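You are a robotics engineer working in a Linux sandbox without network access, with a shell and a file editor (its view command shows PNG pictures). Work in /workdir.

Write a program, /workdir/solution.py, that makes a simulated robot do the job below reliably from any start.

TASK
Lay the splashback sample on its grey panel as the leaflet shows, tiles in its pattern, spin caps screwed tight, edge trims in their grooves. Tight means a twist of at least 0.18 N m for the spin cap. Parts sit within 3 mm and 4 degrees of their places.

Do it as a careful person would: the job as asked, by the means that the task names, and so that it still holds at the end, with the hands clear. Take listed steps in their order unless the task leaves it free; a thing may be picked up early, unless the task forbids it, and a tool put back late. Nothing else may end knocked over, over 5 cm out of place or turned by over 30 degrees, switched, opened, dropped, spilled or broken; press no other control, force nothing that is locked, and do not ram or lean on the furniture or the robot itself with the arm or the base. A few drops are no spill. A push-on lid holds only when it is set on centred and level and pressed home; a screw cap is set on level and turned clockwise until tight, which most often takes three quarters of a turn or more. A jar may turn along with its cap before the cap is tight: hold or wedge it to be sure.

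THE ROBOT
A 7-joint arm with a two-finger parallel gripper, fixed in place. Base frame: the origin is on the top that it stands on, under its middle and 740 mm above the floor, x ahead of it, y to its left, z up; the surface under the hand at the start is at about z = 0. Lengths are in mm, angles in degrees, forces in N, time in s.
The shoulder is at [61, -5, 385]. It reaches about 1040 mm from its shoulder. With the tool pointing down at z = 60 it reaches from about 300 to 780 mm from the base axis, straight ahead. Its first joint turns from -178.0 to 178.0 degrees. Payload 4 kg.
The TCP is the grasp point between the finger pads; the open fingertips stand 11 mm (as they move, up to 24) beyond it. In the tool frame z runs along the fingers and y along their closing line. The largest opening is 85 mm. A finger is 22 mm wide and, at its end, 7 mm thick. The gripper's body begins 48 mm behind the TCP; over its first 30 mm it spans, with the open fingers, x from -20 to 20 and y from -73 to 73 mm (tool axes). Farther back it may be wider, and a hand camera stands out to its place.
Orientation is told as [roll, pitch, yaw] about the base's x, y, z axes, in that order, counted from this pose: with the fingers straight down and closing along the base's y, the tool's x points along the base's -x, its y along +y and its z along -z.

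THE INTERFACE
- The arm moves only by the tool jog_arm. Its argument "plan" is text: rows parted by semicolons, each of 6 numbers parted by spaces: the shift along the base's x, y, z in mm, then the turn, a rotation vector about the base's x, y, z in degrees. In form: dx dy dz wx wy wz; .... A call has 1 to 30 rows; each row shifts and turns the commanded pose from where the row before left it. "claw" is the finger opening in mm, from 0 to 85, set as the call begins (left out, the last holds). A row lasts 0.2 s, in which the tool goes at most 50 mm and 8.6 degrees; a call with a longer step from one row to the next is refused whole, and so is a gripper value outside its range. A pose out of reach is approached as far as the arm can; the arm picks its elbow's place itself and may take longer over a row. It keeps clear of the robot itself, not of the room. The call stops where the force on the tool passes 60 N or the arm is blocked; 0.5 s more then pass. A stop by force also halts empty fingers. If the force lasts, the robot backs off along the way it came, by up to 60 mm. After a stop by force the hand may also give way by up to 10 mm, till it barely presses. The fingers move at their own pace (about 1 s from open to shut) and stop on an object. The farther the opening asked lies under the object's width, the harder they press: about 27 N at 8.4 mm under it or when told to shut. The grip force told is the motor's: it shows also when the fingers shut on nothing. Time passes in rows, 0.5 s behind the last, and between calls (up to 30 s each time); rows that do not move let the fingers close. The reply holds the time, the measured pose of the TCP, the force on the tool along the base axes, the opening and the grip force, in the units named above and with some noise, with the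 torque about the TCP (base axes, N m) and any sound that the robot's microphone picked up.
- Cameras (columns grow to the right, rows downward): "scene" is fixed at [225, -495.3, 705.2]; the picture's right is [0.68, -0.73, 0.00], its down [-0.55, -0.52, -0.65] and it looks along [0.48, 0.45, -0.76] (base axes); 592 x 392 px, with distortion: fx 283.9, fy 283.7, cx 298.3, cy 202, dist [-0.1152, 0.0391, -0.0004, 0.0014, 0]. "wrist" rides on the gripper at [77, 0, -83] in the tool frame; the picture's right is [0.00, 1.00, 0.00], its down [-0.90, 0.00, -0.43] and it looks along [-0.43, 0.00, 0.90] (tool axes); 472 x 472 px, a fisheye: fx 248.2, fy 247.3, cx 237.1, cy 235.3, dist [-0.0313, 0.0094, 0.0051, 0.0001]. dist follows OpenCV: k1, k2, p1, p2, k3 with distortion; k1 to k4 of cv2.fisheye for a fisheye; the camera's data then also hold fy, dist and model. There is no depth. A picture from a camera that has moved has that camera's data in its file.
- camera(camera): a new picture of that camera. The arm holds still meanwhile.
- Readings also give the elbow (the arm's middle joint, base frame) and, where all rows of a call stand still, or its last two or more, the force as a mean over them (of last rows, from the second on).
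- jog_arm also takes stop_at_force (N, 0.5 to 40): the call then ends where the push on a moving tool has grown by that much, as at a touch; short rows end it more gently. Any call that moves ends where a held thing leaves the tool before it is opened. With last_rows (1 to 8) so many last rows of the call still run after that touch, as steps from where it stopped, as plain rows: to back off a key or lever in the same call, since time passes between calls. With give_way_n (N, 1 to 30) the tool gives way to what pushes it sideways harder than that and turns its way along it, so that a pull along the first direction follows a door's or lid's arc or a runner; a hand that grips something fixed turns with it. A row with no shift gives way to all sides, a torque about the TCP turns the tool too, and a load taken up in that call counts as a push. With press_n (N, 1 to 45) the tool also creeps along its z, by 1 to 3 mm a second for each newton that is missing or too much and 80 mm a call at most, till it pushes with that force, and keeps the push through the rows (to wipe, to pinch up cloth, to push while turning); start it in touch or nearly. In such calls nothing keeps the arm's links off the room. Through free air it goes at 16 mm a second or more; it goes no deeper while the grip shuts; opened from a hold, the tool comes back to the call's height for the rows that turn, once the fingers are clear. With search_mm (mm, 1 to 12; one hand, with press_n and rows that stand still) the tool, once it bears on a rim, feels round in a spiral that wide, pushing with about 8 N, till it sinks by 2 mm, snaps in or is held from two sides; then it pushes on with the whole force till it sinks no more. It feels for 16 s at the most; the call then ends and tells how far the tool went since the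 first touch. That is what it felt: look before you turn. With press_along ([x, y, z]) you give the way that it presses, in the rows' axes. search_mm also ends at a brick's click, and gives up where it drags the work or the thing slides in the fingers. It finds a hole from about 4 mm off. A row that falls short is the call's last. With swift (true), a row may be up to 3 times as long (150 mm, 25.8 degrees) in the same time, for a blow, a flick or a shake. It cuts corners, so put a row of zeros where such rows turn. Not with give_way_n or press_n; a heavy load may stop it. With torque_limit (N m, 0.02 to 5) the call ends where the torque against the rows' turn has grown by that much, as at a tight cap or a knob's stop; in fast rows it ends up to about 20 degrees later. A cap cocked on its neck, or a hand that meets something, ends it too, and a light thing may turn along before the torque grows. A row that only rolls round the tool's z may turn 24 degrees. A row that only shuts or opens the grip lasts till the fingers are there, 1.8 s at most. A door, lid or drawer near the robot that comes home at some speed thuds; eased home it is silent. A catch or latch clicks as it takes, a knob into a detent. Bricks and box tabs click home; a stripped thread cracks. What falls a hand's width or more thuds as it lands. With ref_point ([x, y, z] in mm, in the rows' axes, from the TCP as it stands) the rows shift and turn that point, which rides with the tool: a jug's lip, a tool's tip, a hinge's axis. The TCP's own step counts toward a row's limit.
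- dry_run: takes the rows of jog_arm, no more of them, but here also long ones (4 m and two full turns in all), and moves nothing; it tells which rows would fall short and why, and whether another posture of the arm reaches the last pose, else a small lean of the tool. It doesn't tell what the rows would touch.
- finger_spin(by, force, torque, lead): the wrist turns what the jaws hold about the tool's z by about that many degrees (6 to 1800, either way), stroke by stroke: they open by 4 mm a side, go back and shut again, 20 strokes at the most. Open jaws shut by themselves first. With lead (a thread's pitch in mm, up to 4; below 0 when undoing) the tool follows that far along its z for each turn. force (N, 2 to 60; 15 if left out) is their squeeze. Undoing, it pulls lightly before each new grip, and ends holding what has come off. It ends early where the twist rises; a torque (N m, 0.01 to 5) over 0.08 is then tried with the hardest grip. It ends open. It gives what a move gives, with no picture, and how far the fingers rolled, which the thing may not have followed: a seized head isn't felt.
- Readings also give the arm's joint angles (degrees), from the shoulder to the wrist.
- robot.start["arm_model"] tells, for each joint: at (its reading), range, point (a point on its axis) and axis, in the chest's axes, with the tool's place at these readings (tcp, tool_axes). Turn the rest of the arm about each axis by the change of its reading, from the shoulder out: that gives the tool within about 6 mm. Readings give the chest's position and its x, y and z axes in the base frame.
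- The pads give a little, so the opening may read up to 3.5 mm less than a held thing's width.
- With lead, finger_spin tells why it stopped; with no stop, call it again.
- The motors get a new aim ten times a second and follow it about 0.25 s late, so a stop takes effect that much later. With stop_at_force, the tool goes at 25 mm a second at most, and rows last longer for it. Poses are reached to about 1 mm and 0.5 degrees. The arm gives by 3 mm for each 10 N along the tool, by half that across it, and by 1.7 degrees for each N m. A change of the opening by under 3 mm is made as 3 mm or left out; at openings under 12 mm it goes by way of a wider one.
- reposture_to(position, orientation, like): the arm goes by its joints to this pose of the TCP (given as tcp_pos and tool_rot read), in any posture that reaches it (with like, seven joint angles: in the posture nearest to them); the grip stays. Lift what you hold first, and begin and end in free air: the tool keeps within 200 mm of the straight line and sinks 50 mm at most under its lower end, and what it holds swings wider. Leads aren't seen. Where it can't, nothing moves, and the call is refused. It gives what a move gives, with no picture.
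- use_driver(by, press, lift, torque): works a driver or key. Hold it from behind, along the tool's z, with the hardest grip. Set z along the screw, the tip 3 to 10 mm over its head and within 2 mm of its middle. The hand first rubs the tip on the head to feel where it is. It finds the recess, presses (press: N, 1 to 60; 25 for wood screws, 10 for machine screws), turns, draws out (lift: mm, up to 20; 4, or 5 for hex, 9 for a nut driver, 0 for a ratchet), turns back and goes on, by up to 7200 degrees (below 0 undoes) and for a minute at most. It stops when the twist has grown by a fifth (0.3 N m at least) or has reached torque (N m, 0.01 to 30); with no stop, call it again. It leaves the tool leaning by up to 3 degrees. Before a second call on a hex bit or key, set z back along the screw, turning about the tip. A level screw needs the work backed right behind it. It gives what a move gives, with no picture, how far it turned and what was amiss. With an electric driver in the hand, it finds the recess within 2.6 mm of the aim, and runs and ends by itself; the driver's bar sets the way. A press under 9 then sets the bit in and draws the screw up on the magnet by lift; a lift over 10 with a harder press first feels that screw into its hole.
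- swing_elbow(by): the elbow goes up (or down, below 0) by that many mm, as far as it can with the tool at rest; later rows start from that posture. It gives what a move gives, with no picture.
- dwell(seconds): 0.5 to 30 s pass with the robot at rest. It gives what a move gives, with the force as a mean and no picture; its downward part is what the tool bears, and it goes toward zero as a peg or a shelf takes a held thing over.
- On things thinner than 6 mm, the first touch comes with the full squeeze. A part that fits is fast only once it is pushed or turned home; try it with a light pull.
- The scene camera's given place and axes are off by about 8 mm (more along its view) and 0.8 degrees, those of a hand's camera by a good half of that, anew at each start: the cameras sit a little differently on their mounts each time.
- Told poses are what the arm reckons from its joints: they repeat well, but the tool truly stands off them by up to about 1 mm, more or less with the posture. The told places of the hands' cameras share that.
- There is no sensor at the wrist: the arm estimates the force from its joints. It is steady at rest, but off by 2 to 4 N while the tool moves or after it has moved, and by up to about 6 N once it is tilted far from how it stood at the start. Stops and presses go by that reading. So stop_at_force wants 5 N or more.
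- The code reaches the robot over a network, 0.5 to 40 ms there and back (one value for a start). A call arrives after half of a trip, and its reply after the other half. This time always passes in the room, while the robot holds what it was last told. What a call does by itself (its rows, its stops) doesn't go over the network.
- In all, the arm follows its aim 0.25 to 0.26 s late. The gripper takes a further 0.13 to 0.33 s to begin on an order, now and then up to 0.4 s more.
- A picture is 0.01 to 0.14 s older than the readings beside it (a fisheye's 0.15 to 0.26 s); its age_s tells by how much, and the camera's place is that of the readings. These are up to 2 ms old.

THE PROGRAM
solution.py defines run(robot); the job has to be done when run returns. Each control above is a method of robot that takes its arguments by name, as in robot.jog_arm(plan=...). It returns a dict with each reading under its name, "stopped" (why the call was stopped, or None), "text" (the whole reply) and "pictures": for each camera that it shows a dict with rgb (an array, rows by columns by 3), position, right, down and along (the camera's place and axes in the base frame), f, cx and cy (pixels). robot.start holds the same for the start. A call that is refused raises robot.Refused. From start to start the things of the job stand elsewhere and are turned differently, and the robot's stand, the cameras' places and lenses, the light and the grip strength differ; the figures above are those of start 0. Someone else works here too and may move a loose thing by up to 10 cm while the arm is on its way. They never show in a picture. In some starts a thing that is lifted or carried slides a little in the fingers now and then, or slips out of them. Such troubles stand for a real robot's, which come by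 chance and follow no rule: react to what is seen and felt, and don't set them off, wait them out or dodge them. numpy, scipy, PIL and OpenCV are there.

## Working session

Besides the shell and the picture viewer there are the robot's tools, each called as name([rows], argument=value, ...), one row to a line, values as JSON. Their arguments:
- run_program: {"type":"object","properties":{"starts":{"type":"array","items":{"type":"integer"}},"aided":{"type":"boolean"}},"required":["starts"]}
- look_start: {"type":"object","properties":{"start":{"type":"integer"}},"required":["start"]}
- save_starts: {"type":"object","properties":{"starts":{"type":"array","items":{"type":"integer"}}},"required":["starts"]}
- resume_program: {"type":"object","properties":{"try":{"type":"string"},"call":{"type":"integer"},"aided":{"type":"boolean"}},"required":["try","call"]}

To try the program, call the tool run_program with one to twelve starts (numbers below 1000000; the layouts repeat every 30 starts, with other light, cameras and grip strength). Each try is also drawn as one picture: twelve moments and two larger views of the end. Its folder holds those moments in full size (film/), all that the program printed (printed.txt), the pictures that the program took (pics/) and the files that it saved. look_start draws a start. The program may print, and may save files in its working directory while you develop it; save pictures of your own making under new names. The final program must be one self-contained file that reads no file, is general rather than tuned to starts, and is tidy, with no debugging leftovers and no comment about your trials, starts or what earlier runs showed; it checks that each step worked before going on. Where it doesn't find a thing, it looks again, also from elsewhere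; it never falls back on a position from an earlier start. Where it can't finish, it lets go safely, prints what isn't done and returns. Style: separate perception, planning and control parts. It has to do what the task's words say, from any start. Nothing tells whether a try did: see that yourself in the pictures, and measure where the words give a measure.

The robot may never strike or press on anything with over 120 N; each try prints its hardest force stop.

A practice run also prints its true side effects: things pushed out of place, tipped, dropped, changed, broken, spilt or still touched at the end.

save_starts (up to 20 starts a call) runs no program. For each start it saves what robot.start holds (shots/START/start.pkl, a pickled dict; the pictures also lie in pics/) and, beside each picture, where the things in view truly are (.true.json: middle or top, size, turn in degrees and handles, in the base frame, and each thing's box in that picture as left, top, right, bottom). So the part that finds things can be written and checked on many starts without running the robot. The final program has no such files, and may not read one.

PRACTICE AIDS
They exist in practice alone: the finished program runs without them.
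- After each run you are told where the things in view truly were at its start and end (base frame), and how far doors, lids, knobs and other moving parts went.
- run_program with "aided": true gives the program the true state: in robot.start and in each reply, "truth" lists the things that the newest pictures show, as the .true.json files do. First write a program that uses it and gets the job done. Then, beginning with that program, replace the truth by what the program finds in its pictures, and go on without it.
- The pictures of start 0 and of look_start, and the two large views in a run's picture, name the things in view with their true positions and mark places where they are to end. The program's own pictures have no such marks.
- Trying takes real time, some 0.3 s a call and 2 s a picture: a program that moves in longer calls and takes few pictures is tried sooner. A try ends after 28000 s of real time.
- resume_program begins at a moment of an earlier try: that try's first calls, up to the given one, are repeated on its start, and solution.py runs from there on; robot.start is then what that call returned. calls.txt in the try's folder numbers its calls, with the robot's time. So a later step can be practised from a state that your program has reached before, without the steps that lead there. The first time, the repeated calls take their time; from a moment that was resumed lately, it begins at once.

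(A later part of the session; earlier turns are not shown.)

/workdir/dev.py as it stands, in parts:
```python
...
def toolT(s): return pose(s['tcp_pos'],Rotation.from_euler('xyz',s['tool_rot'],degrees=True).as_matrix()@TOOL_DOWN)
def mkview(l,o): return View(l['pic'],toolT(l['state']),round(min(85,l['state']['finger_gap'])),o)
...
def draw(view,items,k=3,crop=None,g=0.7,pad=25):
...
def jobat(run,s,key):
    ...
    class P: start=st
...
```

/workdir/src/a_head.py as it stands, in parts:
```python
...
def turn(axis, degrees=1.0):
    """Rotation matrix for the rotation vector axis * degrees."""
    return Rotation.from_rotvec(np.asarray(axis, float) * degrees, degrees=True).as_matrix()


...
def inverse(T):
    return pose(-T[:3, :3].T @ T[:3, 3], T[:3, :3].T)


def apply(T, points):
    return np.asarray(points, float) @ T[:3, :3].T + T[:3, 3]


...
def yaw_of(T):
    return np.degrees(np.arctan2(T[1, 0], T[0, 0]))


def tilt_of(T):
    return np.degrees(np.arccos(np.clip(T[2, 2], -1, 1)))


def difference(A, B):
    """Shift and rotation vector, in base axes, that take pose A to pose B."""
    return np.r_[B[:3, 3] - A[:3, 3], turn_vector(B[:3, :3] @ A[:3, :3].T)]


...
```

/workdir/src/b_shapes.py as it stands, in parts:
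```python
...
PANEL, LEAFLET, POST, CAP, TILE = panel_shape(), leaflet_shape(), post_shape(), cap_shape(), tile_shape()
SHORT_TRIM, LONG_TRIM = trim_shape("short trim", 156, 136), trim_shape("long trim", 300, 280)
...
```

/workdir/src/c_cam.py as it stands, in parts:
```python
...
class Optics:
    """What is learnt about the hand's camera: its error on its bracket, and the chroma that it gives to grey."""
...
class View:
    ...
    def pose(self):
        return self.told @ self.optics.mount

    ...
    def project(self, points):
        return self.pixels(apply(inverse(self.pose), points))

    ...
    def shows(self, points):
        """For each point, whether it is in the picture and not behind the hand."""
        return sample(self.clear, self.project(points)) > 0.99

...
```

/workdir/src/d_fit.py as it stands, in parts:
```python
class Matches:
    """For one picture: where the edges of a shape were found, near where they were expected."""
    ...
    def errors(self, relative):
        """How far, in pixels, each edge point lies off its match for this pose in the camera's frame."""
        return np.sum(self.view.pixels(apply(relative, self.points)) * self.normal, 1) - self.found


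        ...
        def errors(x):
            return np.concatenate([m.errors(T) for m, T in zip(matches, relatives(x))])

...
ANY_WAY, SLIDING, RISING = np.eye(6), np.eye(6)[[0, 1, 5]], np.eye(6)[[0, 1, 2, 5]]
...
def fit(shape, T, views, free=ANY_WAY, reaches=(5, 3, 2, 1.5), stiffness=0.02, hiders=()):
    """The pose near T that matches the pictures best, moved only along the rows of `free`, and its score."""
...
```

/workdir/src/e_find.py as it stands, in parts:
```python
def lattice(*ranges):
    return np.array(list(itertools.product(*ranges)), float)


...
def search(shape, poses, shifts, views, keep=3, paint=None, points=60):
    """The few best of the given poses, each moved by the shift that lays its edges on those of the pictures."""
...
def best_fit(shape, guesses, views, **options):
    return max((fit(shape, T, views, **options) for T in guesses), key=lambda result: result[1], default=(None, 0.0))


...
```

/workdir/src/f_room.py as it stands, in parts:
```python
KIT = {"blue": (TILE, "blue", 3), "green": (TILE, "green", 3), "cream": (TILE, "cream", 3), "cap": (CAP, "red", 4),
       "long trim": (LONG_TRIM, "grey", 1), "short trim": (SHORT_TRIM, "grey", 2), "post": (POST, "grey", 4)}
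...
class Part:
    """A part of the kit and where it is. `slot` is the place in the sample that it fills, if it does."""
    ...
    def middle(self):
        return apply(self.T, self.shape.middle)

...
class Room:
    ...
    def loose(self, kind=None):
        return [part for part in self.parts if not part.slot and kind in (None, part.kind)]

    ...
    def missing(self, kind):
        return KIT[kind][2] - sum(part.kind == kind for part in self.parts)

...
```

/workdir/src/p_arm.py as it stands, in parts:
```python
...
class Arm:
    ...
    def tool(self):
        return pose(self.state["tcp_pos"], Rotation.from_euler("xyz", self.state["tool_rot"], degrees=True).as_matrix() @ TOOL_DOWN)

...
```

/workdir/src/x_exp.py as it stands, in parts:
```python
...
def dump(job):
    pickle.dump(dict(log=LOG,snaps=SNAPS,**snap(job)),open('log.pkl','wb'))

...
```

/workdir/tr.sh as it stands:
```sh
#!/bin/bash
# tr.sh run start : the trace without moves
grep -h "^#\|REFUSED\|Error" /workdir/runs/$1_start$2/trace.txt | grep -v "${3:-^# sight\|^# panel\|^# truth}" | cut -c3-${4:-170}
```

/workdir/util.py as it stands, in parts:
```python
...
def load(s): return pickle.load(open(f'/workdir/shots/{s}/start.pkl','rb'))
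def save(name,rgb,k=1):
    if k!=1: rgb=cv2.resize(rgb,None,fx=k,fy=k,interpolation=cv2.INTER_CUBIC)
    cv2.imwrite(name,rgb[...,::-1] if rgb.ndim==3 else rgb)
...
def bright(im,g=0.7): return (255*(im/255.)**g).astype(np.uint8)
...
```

```bash
cd /workdir && cat > mkhold.py <<'E'
# collects pictures of held posts / short trims with a truth-based pose -> hold.pkl
from dev import *
import gc
out=[]
for run,s in [('015',s) for s in (2,4,5,8,9,12,20,23,27,29)]+[('014',s) for s in (6,23,59)]:
    R=pickle.load(open(f'runs/{run}_start{s}/log.pkl','rb')); n=0; cnt=collections.Counter()
    for i,l in enumerate(R['log']):
        st=l['state']; T=toolT(st); w=st['finger_gap']
        if not(st['grip_force']>10 and 3<w<20): n=0; continue
        n+=1
        name='trim' if 'trim' in l['tag'] and 'long' not in l['tag'] else 'post' if 'post' in l['tag'] else None
        near=[t for t in l['truth'] if name and name in t['name'] and np.linalg.norm(np.array(t['centre'])-T[:3,3])<60]
        if not near or near[0]['tilt']>9 or n>3 or cnt[name]>=9: continue
        cnt[name]+=1; l=dict(l); l['pic']=dict(l['pic'],rgb=np.asarray(l['pic']['rgb'],np.uint8))
        out.append(dict(run=run,s=s,i=i,n=n,l=l,t=near[0],name=name,mount=R['mount'],grey=R['grey']))
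    del R; gc.collect()
pickle.dump(out,open('hold.pkl','wb')); print(len(out))
E
python3 mkhold.py
cat > th.py <<'E'
from dev import *
D=pickle.load(open('hold.pkl','rb'))
def cases(name):
  for d in D:
    if d['name']!=name: continue
    o=Optics(); o.mount,o.grey=d['mount'],d['grey']; v=mkview(d['l'],o); t=d['t']; shape=POST if name=='post' else SHORT_TRIM
    ty=v.tool[:3,1]; yaw=t['yaw'] if name=='post' else yaw_of(v.tool)
    c=[]
    for sg in (1,-1):
        Rm=turn(ty,sg*t['tilt'])@turn(Z,yaw); T=pose(np.array(t['centre'])-Rm@shape.middle,Rm); c.append((fit(shape,T,[v],SLIDING)[1],sg,T))
    T=max(c,key=lambda x:x[:2])[2]
    yield d,v,Part('post' if name=='post' else 'short trim',T,1),T
if __name__=='__main__':
  for name in ('trim','post'):
    rows=[]
    for d,v,part,T in cases(name):
        view=v; grasp=inverse(T)@v.tool
        axes, believed = np.kron(np.eye(2), view.tool[:3, :3].T), T
        kept = fit(part.shape, believed, [view], axes, (3, 2, 1.5), np.array([1.5, 3, 5, 8, 4, 6]))
        pads = view.tool @ pose(Z * 15)
        poses = [pads @ pose(R=turn(Y, a)) @ inverse(pads) @ believed for a in range(-42, 43, 3)]
        shifts = lattice(np.arange(-14, 15, 2), [0], np.arange(-4, 15, 2)) @ axes[:3, :3]
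        guesses = [believed] + search(part.shape, poses, shifts, [view], 3, part.paint)
        slid = best_fit(part.shape, guesses, [view], free=axes, stiffness=np.array([0.05, 2, 0.05, 5, 0.1, 5]))
        e=lambda A:(axes@difference(T,A))[[0,2,4]]
        rows.append(np.r_[kept[1],slid[1]/max(kept[1],.01),e(kept[0]),e(slid[0])])
        if rows[-1][1]>1.1: print(name,d['s'],d['i'],d['t']['tilt'],rows[-1])
    rows=np.array(rows); print(name,len(rows),'mean',rows.mean(0),'sd',rows.std(0))
E
python3 th.py
```

```text
161
trim 2 198 0 [ 0.51  1.33  0.3   0.12 -0.17 -0.76  3.12 -2.61]
trim 2 199 2 [ 0.47  1.19 -0.16  0.01 -0.03  0.12 -6.14  3.2 ]
trim 2 200 3 [ 0.45  1.22 -0.74 -0.21 -0.04  0.45 -3.88  2.2 ]
trim 2 211 0 [ 0.54  1.22 -0.27  0.07 -0.13 -1.08  2.34 -1.83]
trim 2 212 1 [ 0.38  1.78 -0.08  0.03  0.11 -0.28  2.28 -0.15]
trim 2 213 1 [ 0.5   1.21  0.02  0.16 -0.01 -0.53  2.76 -1.16]
trim 2 241 2 [ 0.46  1.43  0.61 -0.08 -0.06  1.12 -4.55  0.63]
trim 2 242 2 [ 0.43  1.64  0.73 -0.02 -0.11  1.65 -5.73  1.27]
trim 2 243 2 [ 0.45  1.58  0.75 -0.01 -0.12  1.68 -5.82  1.27]
trim 12 207 0 [ 0.58  1.2  -0.66  0.24  0.17 -1.19  1.76 -0.83]
trim 12 218 4 [ 0.64  1.1  -0.04  0.01 -0.01  2.37  1.59  0.23]
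trim 12 219 7 [ 0.57  1.16  0.05 -0.02  0.03  1.45  5.27  8.83]
trim 12 230 2 [ 0.46  1.35 -0.7  -0.17  0.27 -0.19 -1.86  1.23]
trim 12 231 2 [ 0.45  1.41 -0.26 -0.17  0.04  0.52 -2.47  1.27]
trim 12 232 2 [ 0.47  1.25 -0.28 -0.11  0.02  0.49 -2.43  1.24]
trim 12 274 1 [ 0.37  1.49 -0.6   0.11 -0.23 -2.05  2.26 -2.04]
trim 23 198 0 [ 0.43  1.45 -0.05  0.05 -0.21 -0.93  3.39 -2.99]
trim 23 199 3 [ 0.63  1.16 -1.02 -0.08  0.21  0.07  1.86  4.25]
trim 23 200 3 [ 0.62  1.11 -0.91 -0.01  0.14  0.16  2.77  3.73]
trim 23 221 1 [ 0.55  1.13  0.26 -0.03 -0.1  -1.09 -0.38 -0.98]
trim 23 223 2 [ 0.6   1.12 -1.04  0.05  0.09 -0.59  2.02  1.65]
trim 23 229 0 [ 0.53  1.15 -0.21  0.04  0.03 -1.98  5.42 -3.23]
trim 23 230 0 [ 0.53  1.11 -0.76  0.05  0.1  -1.42  1.87 -1.04]
trim 23 231 1 [ 0.53  1.2  -0.31  0.01  0.06  0.05  1.48  0.92]
trim 27 50 0 [ 0.5   1.23  0.76  0.31  0.04  0.41  2.28 -1.39]
trim 27 51 1 [ 0.54  1.19 -0.05  0.1  -0.09  0.2   1.91  0.4 ]
trim 27 61 2 [ 0.48  1.24 -0.04  0.17 -0.04 -0.64  2.5  -1.78]
trim 27 63 2 [ 0.53  1.1   0.21  0.05 -0.23  0.02  0.89 -0.9 ]
trim 27 70 2 [ 0.5   1.14  0.06 -0.    0.03  0.83  3.33  1.77]
trim 27 71 2 [ 0.5   1.29 -0.09  0.15 -0.14 -0.35  1.23 -0.92]
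trim 29 244 0 [ 0.46  1.46  0.02  0.05 -0.08 -1.4   3.66 -3.41]
trim 29 245 1 [ 0.56  1.22  0.39  0.08 -0.17  0.38  4.06 -0.06]
trim 29 246 1 [ 0.45  1.32  0.52  0.06 -0.16  0.82  5.1   0.8 ]
trim 29 256 0 [ 0.37  1.9   1.    0.11 -0.29  0.22  4.38 -2.53]
trim 29 279 2 [ 0.49  1.49 -0.07 -0.05  0.08  1.19 -6.6   2.65]
trim 29 280 2 [ 0.43  1.64  0.23  0.   -0.01  1.57 -6.24  2.61]
trim 29 281 2 [ 0.45  1.6   0.34 -0.   -0.03  1.62 -6.3   2.46]
trim 6 279 0 [ 0.55  1.13 -1.12 -0.04 -0.13 -1.75  2.08 -1.92]
trim 6 280 0 [ 0.39  1.77 -0.86 -0.06  0.35 -1.43  1.84 -1.01]
trim 6 281 0 [ 0.57  1.13 -0.4   0.21  0.17 -1.13  3.07 -1.86]
trim 6 292 7 [ 0.49  1.46 -1.16 -0.25 -0.08 -2.1  -2.88  4.01]
trim 6 293 7 [  0.32   2.34  -0.01   0.06  -0.09  -0.81   2.69 -23.25]
trim 6 294 7 [  0.51   1.46  -0.95   0.01  -0.11   2.2    2.86 -10.09]
trim 6 319 1 [ 0.49  1.19  0.08 -0.01 -0.2  -2.05  0.38 -0.43]
trim 53 mean [ 0.51  1.3  -0.16  0.02 -0.01  0.03  0.57 -0.3 ] sd [0.08 0.26 0.55 0.11 0.14 1.4  3.23 4.11]
post 2 27 0 [ 0.31  1.2  -0.7  -0.02 -0.08 -0.67 -0.88 -1.61]
post 4 27 0 [ 0.34  1.3  -0.78 -0.2   0.11 -0.16 -3.42 -2.24]
post 4 35 0 [ 0.27  1.36 -0.15 -0.06  0.09 -2.42  1.9   1.12]
post 5 27 0 [ 0.36  1.32  0.08  0.03 -0.1  -2.39  0.99  0.51]
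post 5 28 3 [ 0.37  1.36 -0.86 -0.21  0.16 -2.88  3.54  2.78]
post 5 52 0 [ 0.42  1.15 -1.12 -0.16 -0.06 -0.78 -1.57 -1.29]
post 5 53 1 [ 0.3   1.28 -0.36 -0.07 -0.02 -7.64 13.04  1.51]
post 9 19 0 [ 0.37  1.3  -0.72 -0.14  0.05 -2.11  1.29  0.8 ]
post 9 21 0 [ 0.34  1.29 -0.77 -0.17  0.12 -2.77  1.8   0.96]
post 12 20 1 [  0.49   1.13  -1.54  -0.26  -0.12  -1.92  -0.82 -10.33]
post 12 24 0 [ 0.44  1.17  0.73  0.05 -0.01 -1.76  1.22  0.92]
post 12 26 0 [ 0.33  1.59 -0.86 -0.22  0.15 -1.21 -0.54 -0.06]
post 20 19 0 [ 0.39  1.11 -0.89 -0.18  0.1  -0.84 -0.93 -0.64]
post 20 21 0 [ 0.38  1.14 -1.15 -0.22  0.11 -0.91 -1.94 -1.31]
post 20 36 0 [ 0.31  1.56  0.27 -0.02  0.02 -2.38  0.81  0.95]
post 29 27 0 [ 0.35  1.57  0.18  0.01  0.06 -4.22  8.74  5.44]
post 6 20 0 [ 0.26  1.58  0.09 -0.01  0.01 -1.66 -0.07 -0.07]
post 59 20 0 [ 0.39  1.12 -0.65 -0.09 -0.06 -0.38 -1.17 -0.91]
post 59 21 0 [ 0.32  1.39 -0.73 -0.11 -0.02 -0.56 -1.56 -0.79]
post 59 27 0 [ 0.43  1.19 -1.05 -0.12 -0.02 -2.28  2.48  1.55]
post 59 29 0 [ 0.29  1.54 -0.29 -0.05  0.   -0.92 -1.43 -0.73]
post 108 mean [ 0.45  1.07 -0.59 -0.08  0.03 -0.94  0.26 -0.06] sd [0.09 0.14 0.48 0.09 0.1  1.1  2.2  1.89]
```

```bash
cd /workdir && cat > a1.py <<'E'
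from th import *
ims=[]
for d,v,part,T in cases('post'):
    if (d['s'],d['i']) in ((5,27),(5,53),(29,27),(6,20),(20,36),(12,26)):
        T=fit(POST,T,[v],SLIDING)[0]
        c=v.project(apply(T,POST.middle)).astype(int); k=5
        a=cv2.resize(bright(v.rgb.astype(np.uint8),0.8),None,fx=k,fy=k,interpolation=cv2.INTER_CUBIC)
        b=a.copy()
        m=Matches(v,POST,inverse(v.pose)@T,2)
        for p,w,e in zip(v.project(apply(T,m.points)),m.weight,m.errors(inverse(v.pose)@T)):
            cv2.circle(b,tuple(int(x) for x in (p+.5)*k),2,(0,255,0) if w>.3 and abs(e)<.8 else (255,0,0),-1)
        sl=np.s_[(c[1]-45)*k:(c[1]+45)*k,(c[0]-48)*k:(c[0]+48)*k]
        ims.append(b[sl])
save('v/a.png',np.vstack([np.hstack(ims[:3]),np.hstack(ims[3:])]))
E
python3 a1.py
```

```text
(no output)
```

View /workdir/v/a.png

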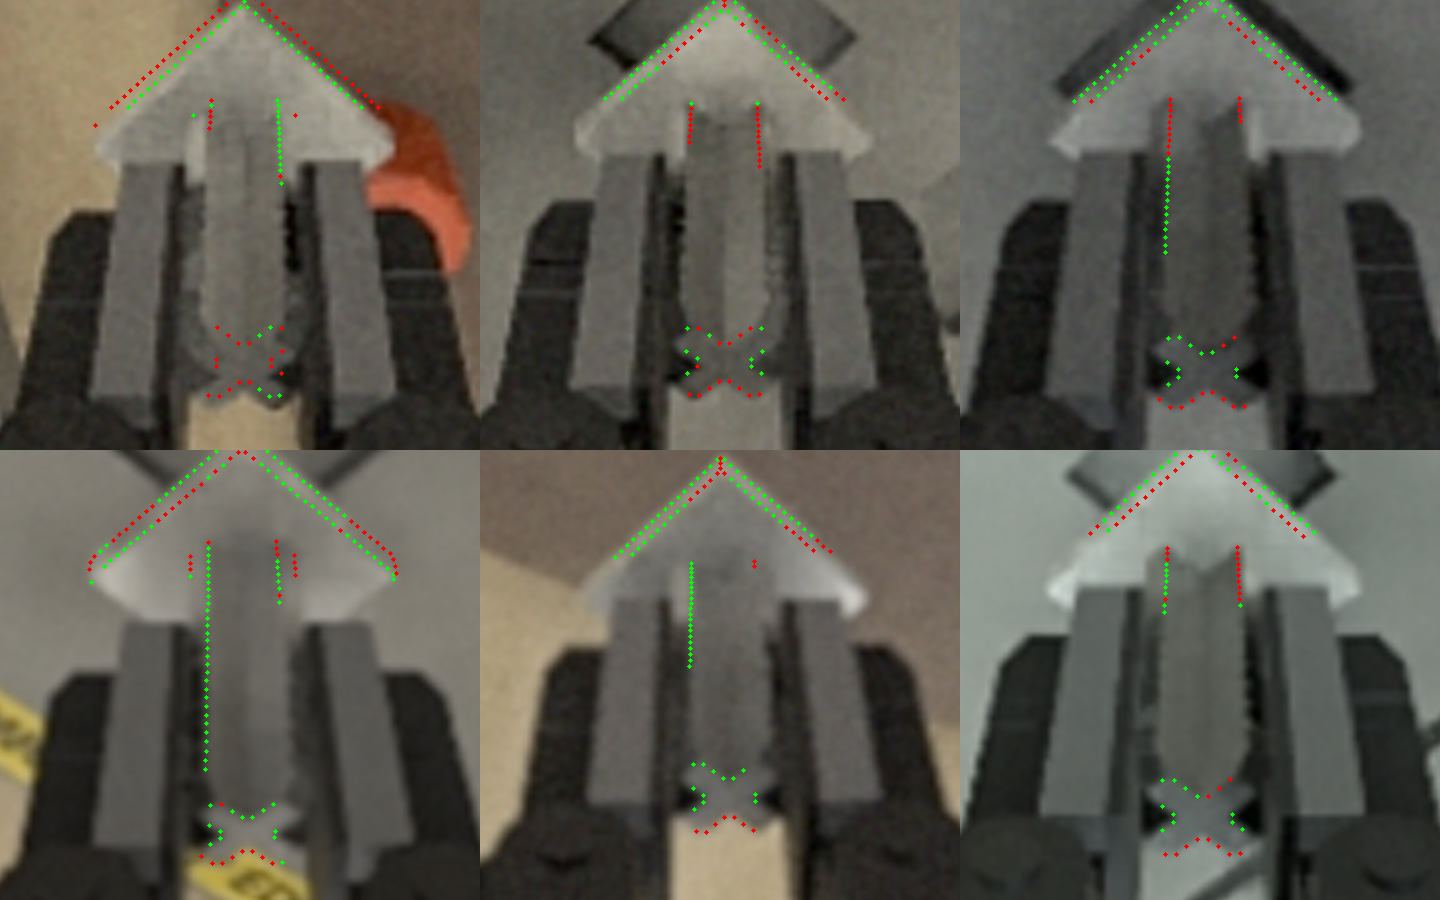

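```bash
cd /workdir && grep -B5 "did not shut on the post" runs/015_start20/trace.txt | grep -v "^   pic" | cut -c1-170 | head -30; ./tr.sh 015 2 '^# panel\|^# truth' 150 | awk '/near left post/{f=1} /middle centre/{f=0} f' | head -50
cat > a1.py <<'E'
from dev import *
ims=[]
for s in (8,9,20):
    job=jobat('015',s,'near right post'); r=job.room
    print(s,{k:r.missing(k) for k in KIT if r.missing(k)})
    for p in r.loose():
        if p.kind=='post':
            print('  ',p.kind,p.middle,'%.0f'%tilt_of(p.T),'%.2f'%p.score,p.T[:3,2],p.T[2,:3]); P=p
    best=sorted(range(min(len(job.log),90)),key=lambda i:np.linalg.norm(np.array(job.log[i]['pic']['position'])-P.middle))
    V=[v for v in (job.view(i) for i in best[:14]) if v.shows(P.middle[None])[0]]
    ims.append(np.vstack([draw(v,[(POST,P.T)],k=4,crop=130) for v in V[:2]]))
    del job
save('v/a.png',np.hstack(ims))
E
python3 a1.py
```

```text
# pick post [164.56 -74.19  10.86] 98.42 0.68 [ 1.89 -0.22  1.01  2.56 -8.03 -2.9 ] T[165.0, -74.0, 10.0] y105 t99
   179 jog_ 306.1 [173.1, -71.6, 82.3] [-0.1, -32.0, -162.1] F [-1.0, -0.5, 1.8] M 0.01 g 36.3 0.0  {'claw': 36.0}   
   180 jog_ 306.8 [177.2, -70.8, 81.1] [-0.1, -35.7, -164.8] F [-1.8, -0.6, 1.4] M -0.01 g 36.3 0.1    
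   181 jog_ 309.3 [177.2, -71.1, 31.6] [-0.1, -35.7, -164.8] F [-0.8, -0.6, 1.9] M 0.06 g 36.3 0.2  {'stop_at_force': 9.0}  
   182 jog_ 310.6 [177.3, -71.1, 31.7] [-0.1, -35.7, -164.8] F [-0.7, -0.7, 2.2] M 0.06 g 25.7 19.4  {'claw': 0.0}   
# TROUBLE the fingers did not shut on the post
--
# pick post [165.07 -74.18  10.82] 98.60 0.74 [ 0.53 -0.11  0.02 -0.03 -0.19 -0.36] T[165.0, -74.0, 10.0] y104 t99
   209 jog_ 352.2 [173.5, -71.9, 80.5] [0.2, 35.4, 14.9] F [1.4, -1.4, -0.4] M -0.21 g 36.0 0.0  {'claw': 36.0}   
   210 jog_ 352.9 [173.5, -71.9, 80.5] [0.2, 35.4, 14.9] F [1.4, -1.5, -0.4] M -0.22 g 36.0 0.0    
   211 jog_ 355.4 [174.2, -71.8, 31.0] [0.2, 35.4, 14.9] F [-0.9, -0.5, 3.6] M -0.06 g 35.6 0.1  {'stop_at_force': 9.0}  
   212 jog_ 356.8 [174.3, -71.8, 31.1] [0.2, 35.4, 14.9] F [-1.3, 0.4, 3.2] M 0.02 g 25.7 20.1  {'claw': 0.0}   
# TROUBLE the fingers did not shut on the post
--
# pick post [165.25 -74.28  11.47] 98.66 0.74 [ 0.49  0.31  0.48  0.22 -0.66  0.35] T[165.0, -74.0, 10.0] y105 t99
   229 jog_ 384.0 [174.3, -71.8, 81.3] [-0.1, 36.1, 14.6] F [-1.2, -1.5, 1.8] M -0.07 g 36.0 0.1  {'claw': 36.0}   
   230 jog_ 384.7 [174.2, -71.8, 81.3] [-0.1, 35.6, 14.6] F [-0.6, -1.7, 2.0] M -0.1 g 36.0 0.0    
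   231 jog_ 387.2 [173.8, -72.1, 31.6] [-0.1, 35.6, 14.6] F [0.0, -1.8, 3.0] M -0.07 g 35.6 0.1  {'stop_at_force': 9.0}  
   232 jog_ 388.6 [174.6, -71.9, 31.6] [-0.1, 35.1, 14.6] F [0.1, -2.0, 1.0] M -0.2 g 25.7 19.7  {'claw': 0.0}   
# TROUBLE the fingers did not shut on the post
--
# pick post [164.46 -74.79  11.27] 98.11 0.72 [-0.46  0.05 -0.4  -0.32 -0.07  0.02] T[165.0, -74.0, 10.0] y104 t99
   249 jog_ 420.6 [178.7, -72.0, 82.4] [-0.6, -35.9, -165.0] F [-1.0, -1.3, 1.5] M 0.07 g 36.9 0.1  {'claw': 36.0}   
   250 jog_ 421.3 [176.8, -71.6, 81.6] [0.0, -35.9, -165.3] F [0.2, -1.6, 1.2] M -0.1 g 36.3 0.1    
   251 jog_ 423.9 [177.6, -71.4, 31.9] [0.1, -35.9, -165.4] F [-0.7, -1.2, 2.9] M 0.08 g 36.3 0.1  {'stop_at_force': 9.0}  
   252 jog_ 425.0 [177.5, -71.4, 31.9] [0.1, -35.9, -165.4] F [-0.9, -1.2, 3.0] M 0.09 g 25.7 19.9  {'claw': 0.0}   
# TROUBLE the fingers did not shut on the post
--
# pick post [163.42 -75.28  13.  ] 90.00 0.70 [-0.16  0.09  0.    0.    0.    0.07] T[165.0, -75.0, 10.0] y104 t99
   281 jog_ 494.0 [175.6, -72.1, 81.3] [0.1, 43.8, 14.0] F [-1.1, -1.3, 1.7] M -0.06 g 36.3 0.1  {'claw': 36.0}   
===== near left post 123
plan 9.60 park 52.69 46.00 14
pick post [ 488.96 -247.12   13.  ] 90.00 0.70 [-1.49 -2.4  -1.55 -8.46  1.99  0.68] T[489.0, -244.0, 10.0] y-106 t99
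sight 0.71 [ 3.21 -0.02  0.86  0.03 15.11 -0.01]
TROUBLE the post cannot be put down as it is held
===== near left post 137
sight 0.69 [-0.09  0.11 -0.06 -0.01  0.02  0.04]
sight 0.69 [-0.01 -0.06 -0.06  0.    0.01  0.01]
sight 0.65 [ 0.26 -0.37 -0.03 -0.07 -0.02  0.11]
sight 0.70 [ 0.06  0.01 -0.05 -0.01  0.01  0.03]
put down post [ 410.3  -236.78   23.61] T[410.0, -238.0, 45.0] y-105 t5
===== near left post 163
plan 2.24 slot 0.00 0.00 12.50
pick post [ 410.07 -239.36   21.5 ] 0.00 0.56 [ 0.34  0.1  -0.   -0.    0.   -0.4 ] T[410.0, -239.0, 22.0] y-105 t0
sight 0.45 [ -4.48   0.09   5.57   0.04 -12.86  -0.02]
sight 0.31 [ 0.47 -0.34  0.05  0.02 -0.14  0.05]
sight 0.37 [-0.13 -0.05  0.01  0.04 -0.14  0.07]
sight 0.40 [-0.98  0.49  2.75 -0.27 18.09  0.06]
inserted -3.22 [ 1.33 -1.12  3.22  0.9   3.24  0.1 ] [  0.81   1.94  -6.43 -10.96  10.04  -0.32]
RESULT near left post 0.46 [-0.05 -0.25 -0.    0.    0.   -0.43] [295.7  162.01  40.5 ] T[295.0, 162.0, 40.0] y45 t0
===== near left post 203
===== near right post 203
plan 5.93 park 24.53 32.00 14
pick post [807.61  31.69  10.82] 97.80 0.69 [-0.11 -0.07 -0.57  0.23  0.5  -0.3 ] T[806.0, 32.0, 10.0] y-63 t99
sight 0.61 [ 0.79 -0.49  0.15  0.03  0.05  0.06]
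sight 0.61 [-0.09  0.6  -0.11  0.03  0.02  0.07]
sight 0.66 [-0.01 -0.09 -0.04  0.06 -0.07  0.09]
put down post [ 428.78 -219.3    13.  ] T[428.0, -220.0, 32.0] y42 t91
===== near right post 237
plan 9.21 park 32.00 58.00 14
pick post [ 426.57 -217.93   13.  ] 90.00 0.69 [-2.29  1.3   0.   -0.    0.   -0.27] T[428.0, -219.0, 10.0] y43 t99
sight 0.63 [-3.66 -0.36  4.69  0.12  7.67  0.26]
sight 0.67 [  2.74   0.2   -5.25   0.13 -15.25   0.15]
sight 0.73 [ 0.02 -0.12  0.02  0.03 -0.08  0.04]
sight 0.75 [-0.18  0.14 -0.02  0.05 -0.07  0.08]
put down post [ 428.93 -219.79   21.5 ] T[429.0, -218.0, 40.0] y-45 t1
===== near right post 274
plan 2.88 slot 0.00 0.00 12.50
pick post [ 429.02 -218.78   21.5 ] 0.00 0.58 [ 0.09  1.    0.   -0.    0.    0.72] T[429.0, -218.0, 22.0] y-45 t0
sight 0.31 [-0.67  0.17 -0.16  0.04  0.09  0.02]
sight 0.36 [-0.15 -0.15 -0.02  0.08 -0.05  0.05]
sight 0.33 [-0.17 -0.24 -0.02  0.04 -0.07  0.03]
sight 0.38 [-0.1   0.41  0.03 -0.01 -0.05  0.01]
inserted -0.05 [ 0.83 -0.91  0.05 -0.66 -0.13  0.76] [-1.45 -0.   -0.07  0.33  0.6  -0.76]
RESULT near right post 0.44 [-0.12  0.5  -0.    0.    0.   -0.77] [368.98  89.55  40.5 ] T[369.0, 90.0, 40.0] y-46 t0
===== near right post 310
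8 {}
   post [ 124.95 -161.92   10.01] 99 0.71 [ 0.91  0.39 -0.16] [ 0.01  0.99 -0.16]
9 {}
   post [735.47  59.97  23.61] 15 0.58 [0.16 0.2  0.97] [-0.25  0.02  0.97]
20 {}
   post [162.75 -75.08  13.  ] 90 0.68 [-0.95 -0.31 -0.  ] [ 0.  1. -0.]
```

```bash
cd /workdir && ls && wc -l src/*
```

```text
_r.py
a1.py
dev.py
e1.py
e2.py
e3.py
e4.py
e5.py
e6.py
ed.py
explib.py
hold.pkl
m0.pkl
mk.sh
mkhold.py
mkr.py
pics
room1.pkl
room20.pkl
runs
shots
solution.py
src
start0
t1.py
t2.py
t3.py
t4.py
t5.py
t6.py
t7.py
t8.py
t9.py
td.py
th.py
ti.py
tp.py
tr.sh
tt.py
util.py
v
    90 src/a_head.py
   259 src/b_shapes.py
   104 src/c_cam.py
    87 src/d_fit.py
   136 src/e_find.py
   321 src/f_room.py
    69 src/k_kin.py
    90 src/l_route.py
   162 src/m_grasp.py
   227 src/n_plan.py
   126 src/p_arm.py
   416 src/r_job.py
    64 src/x_exp.py
     9 src/z_run.py
  2160 total
```

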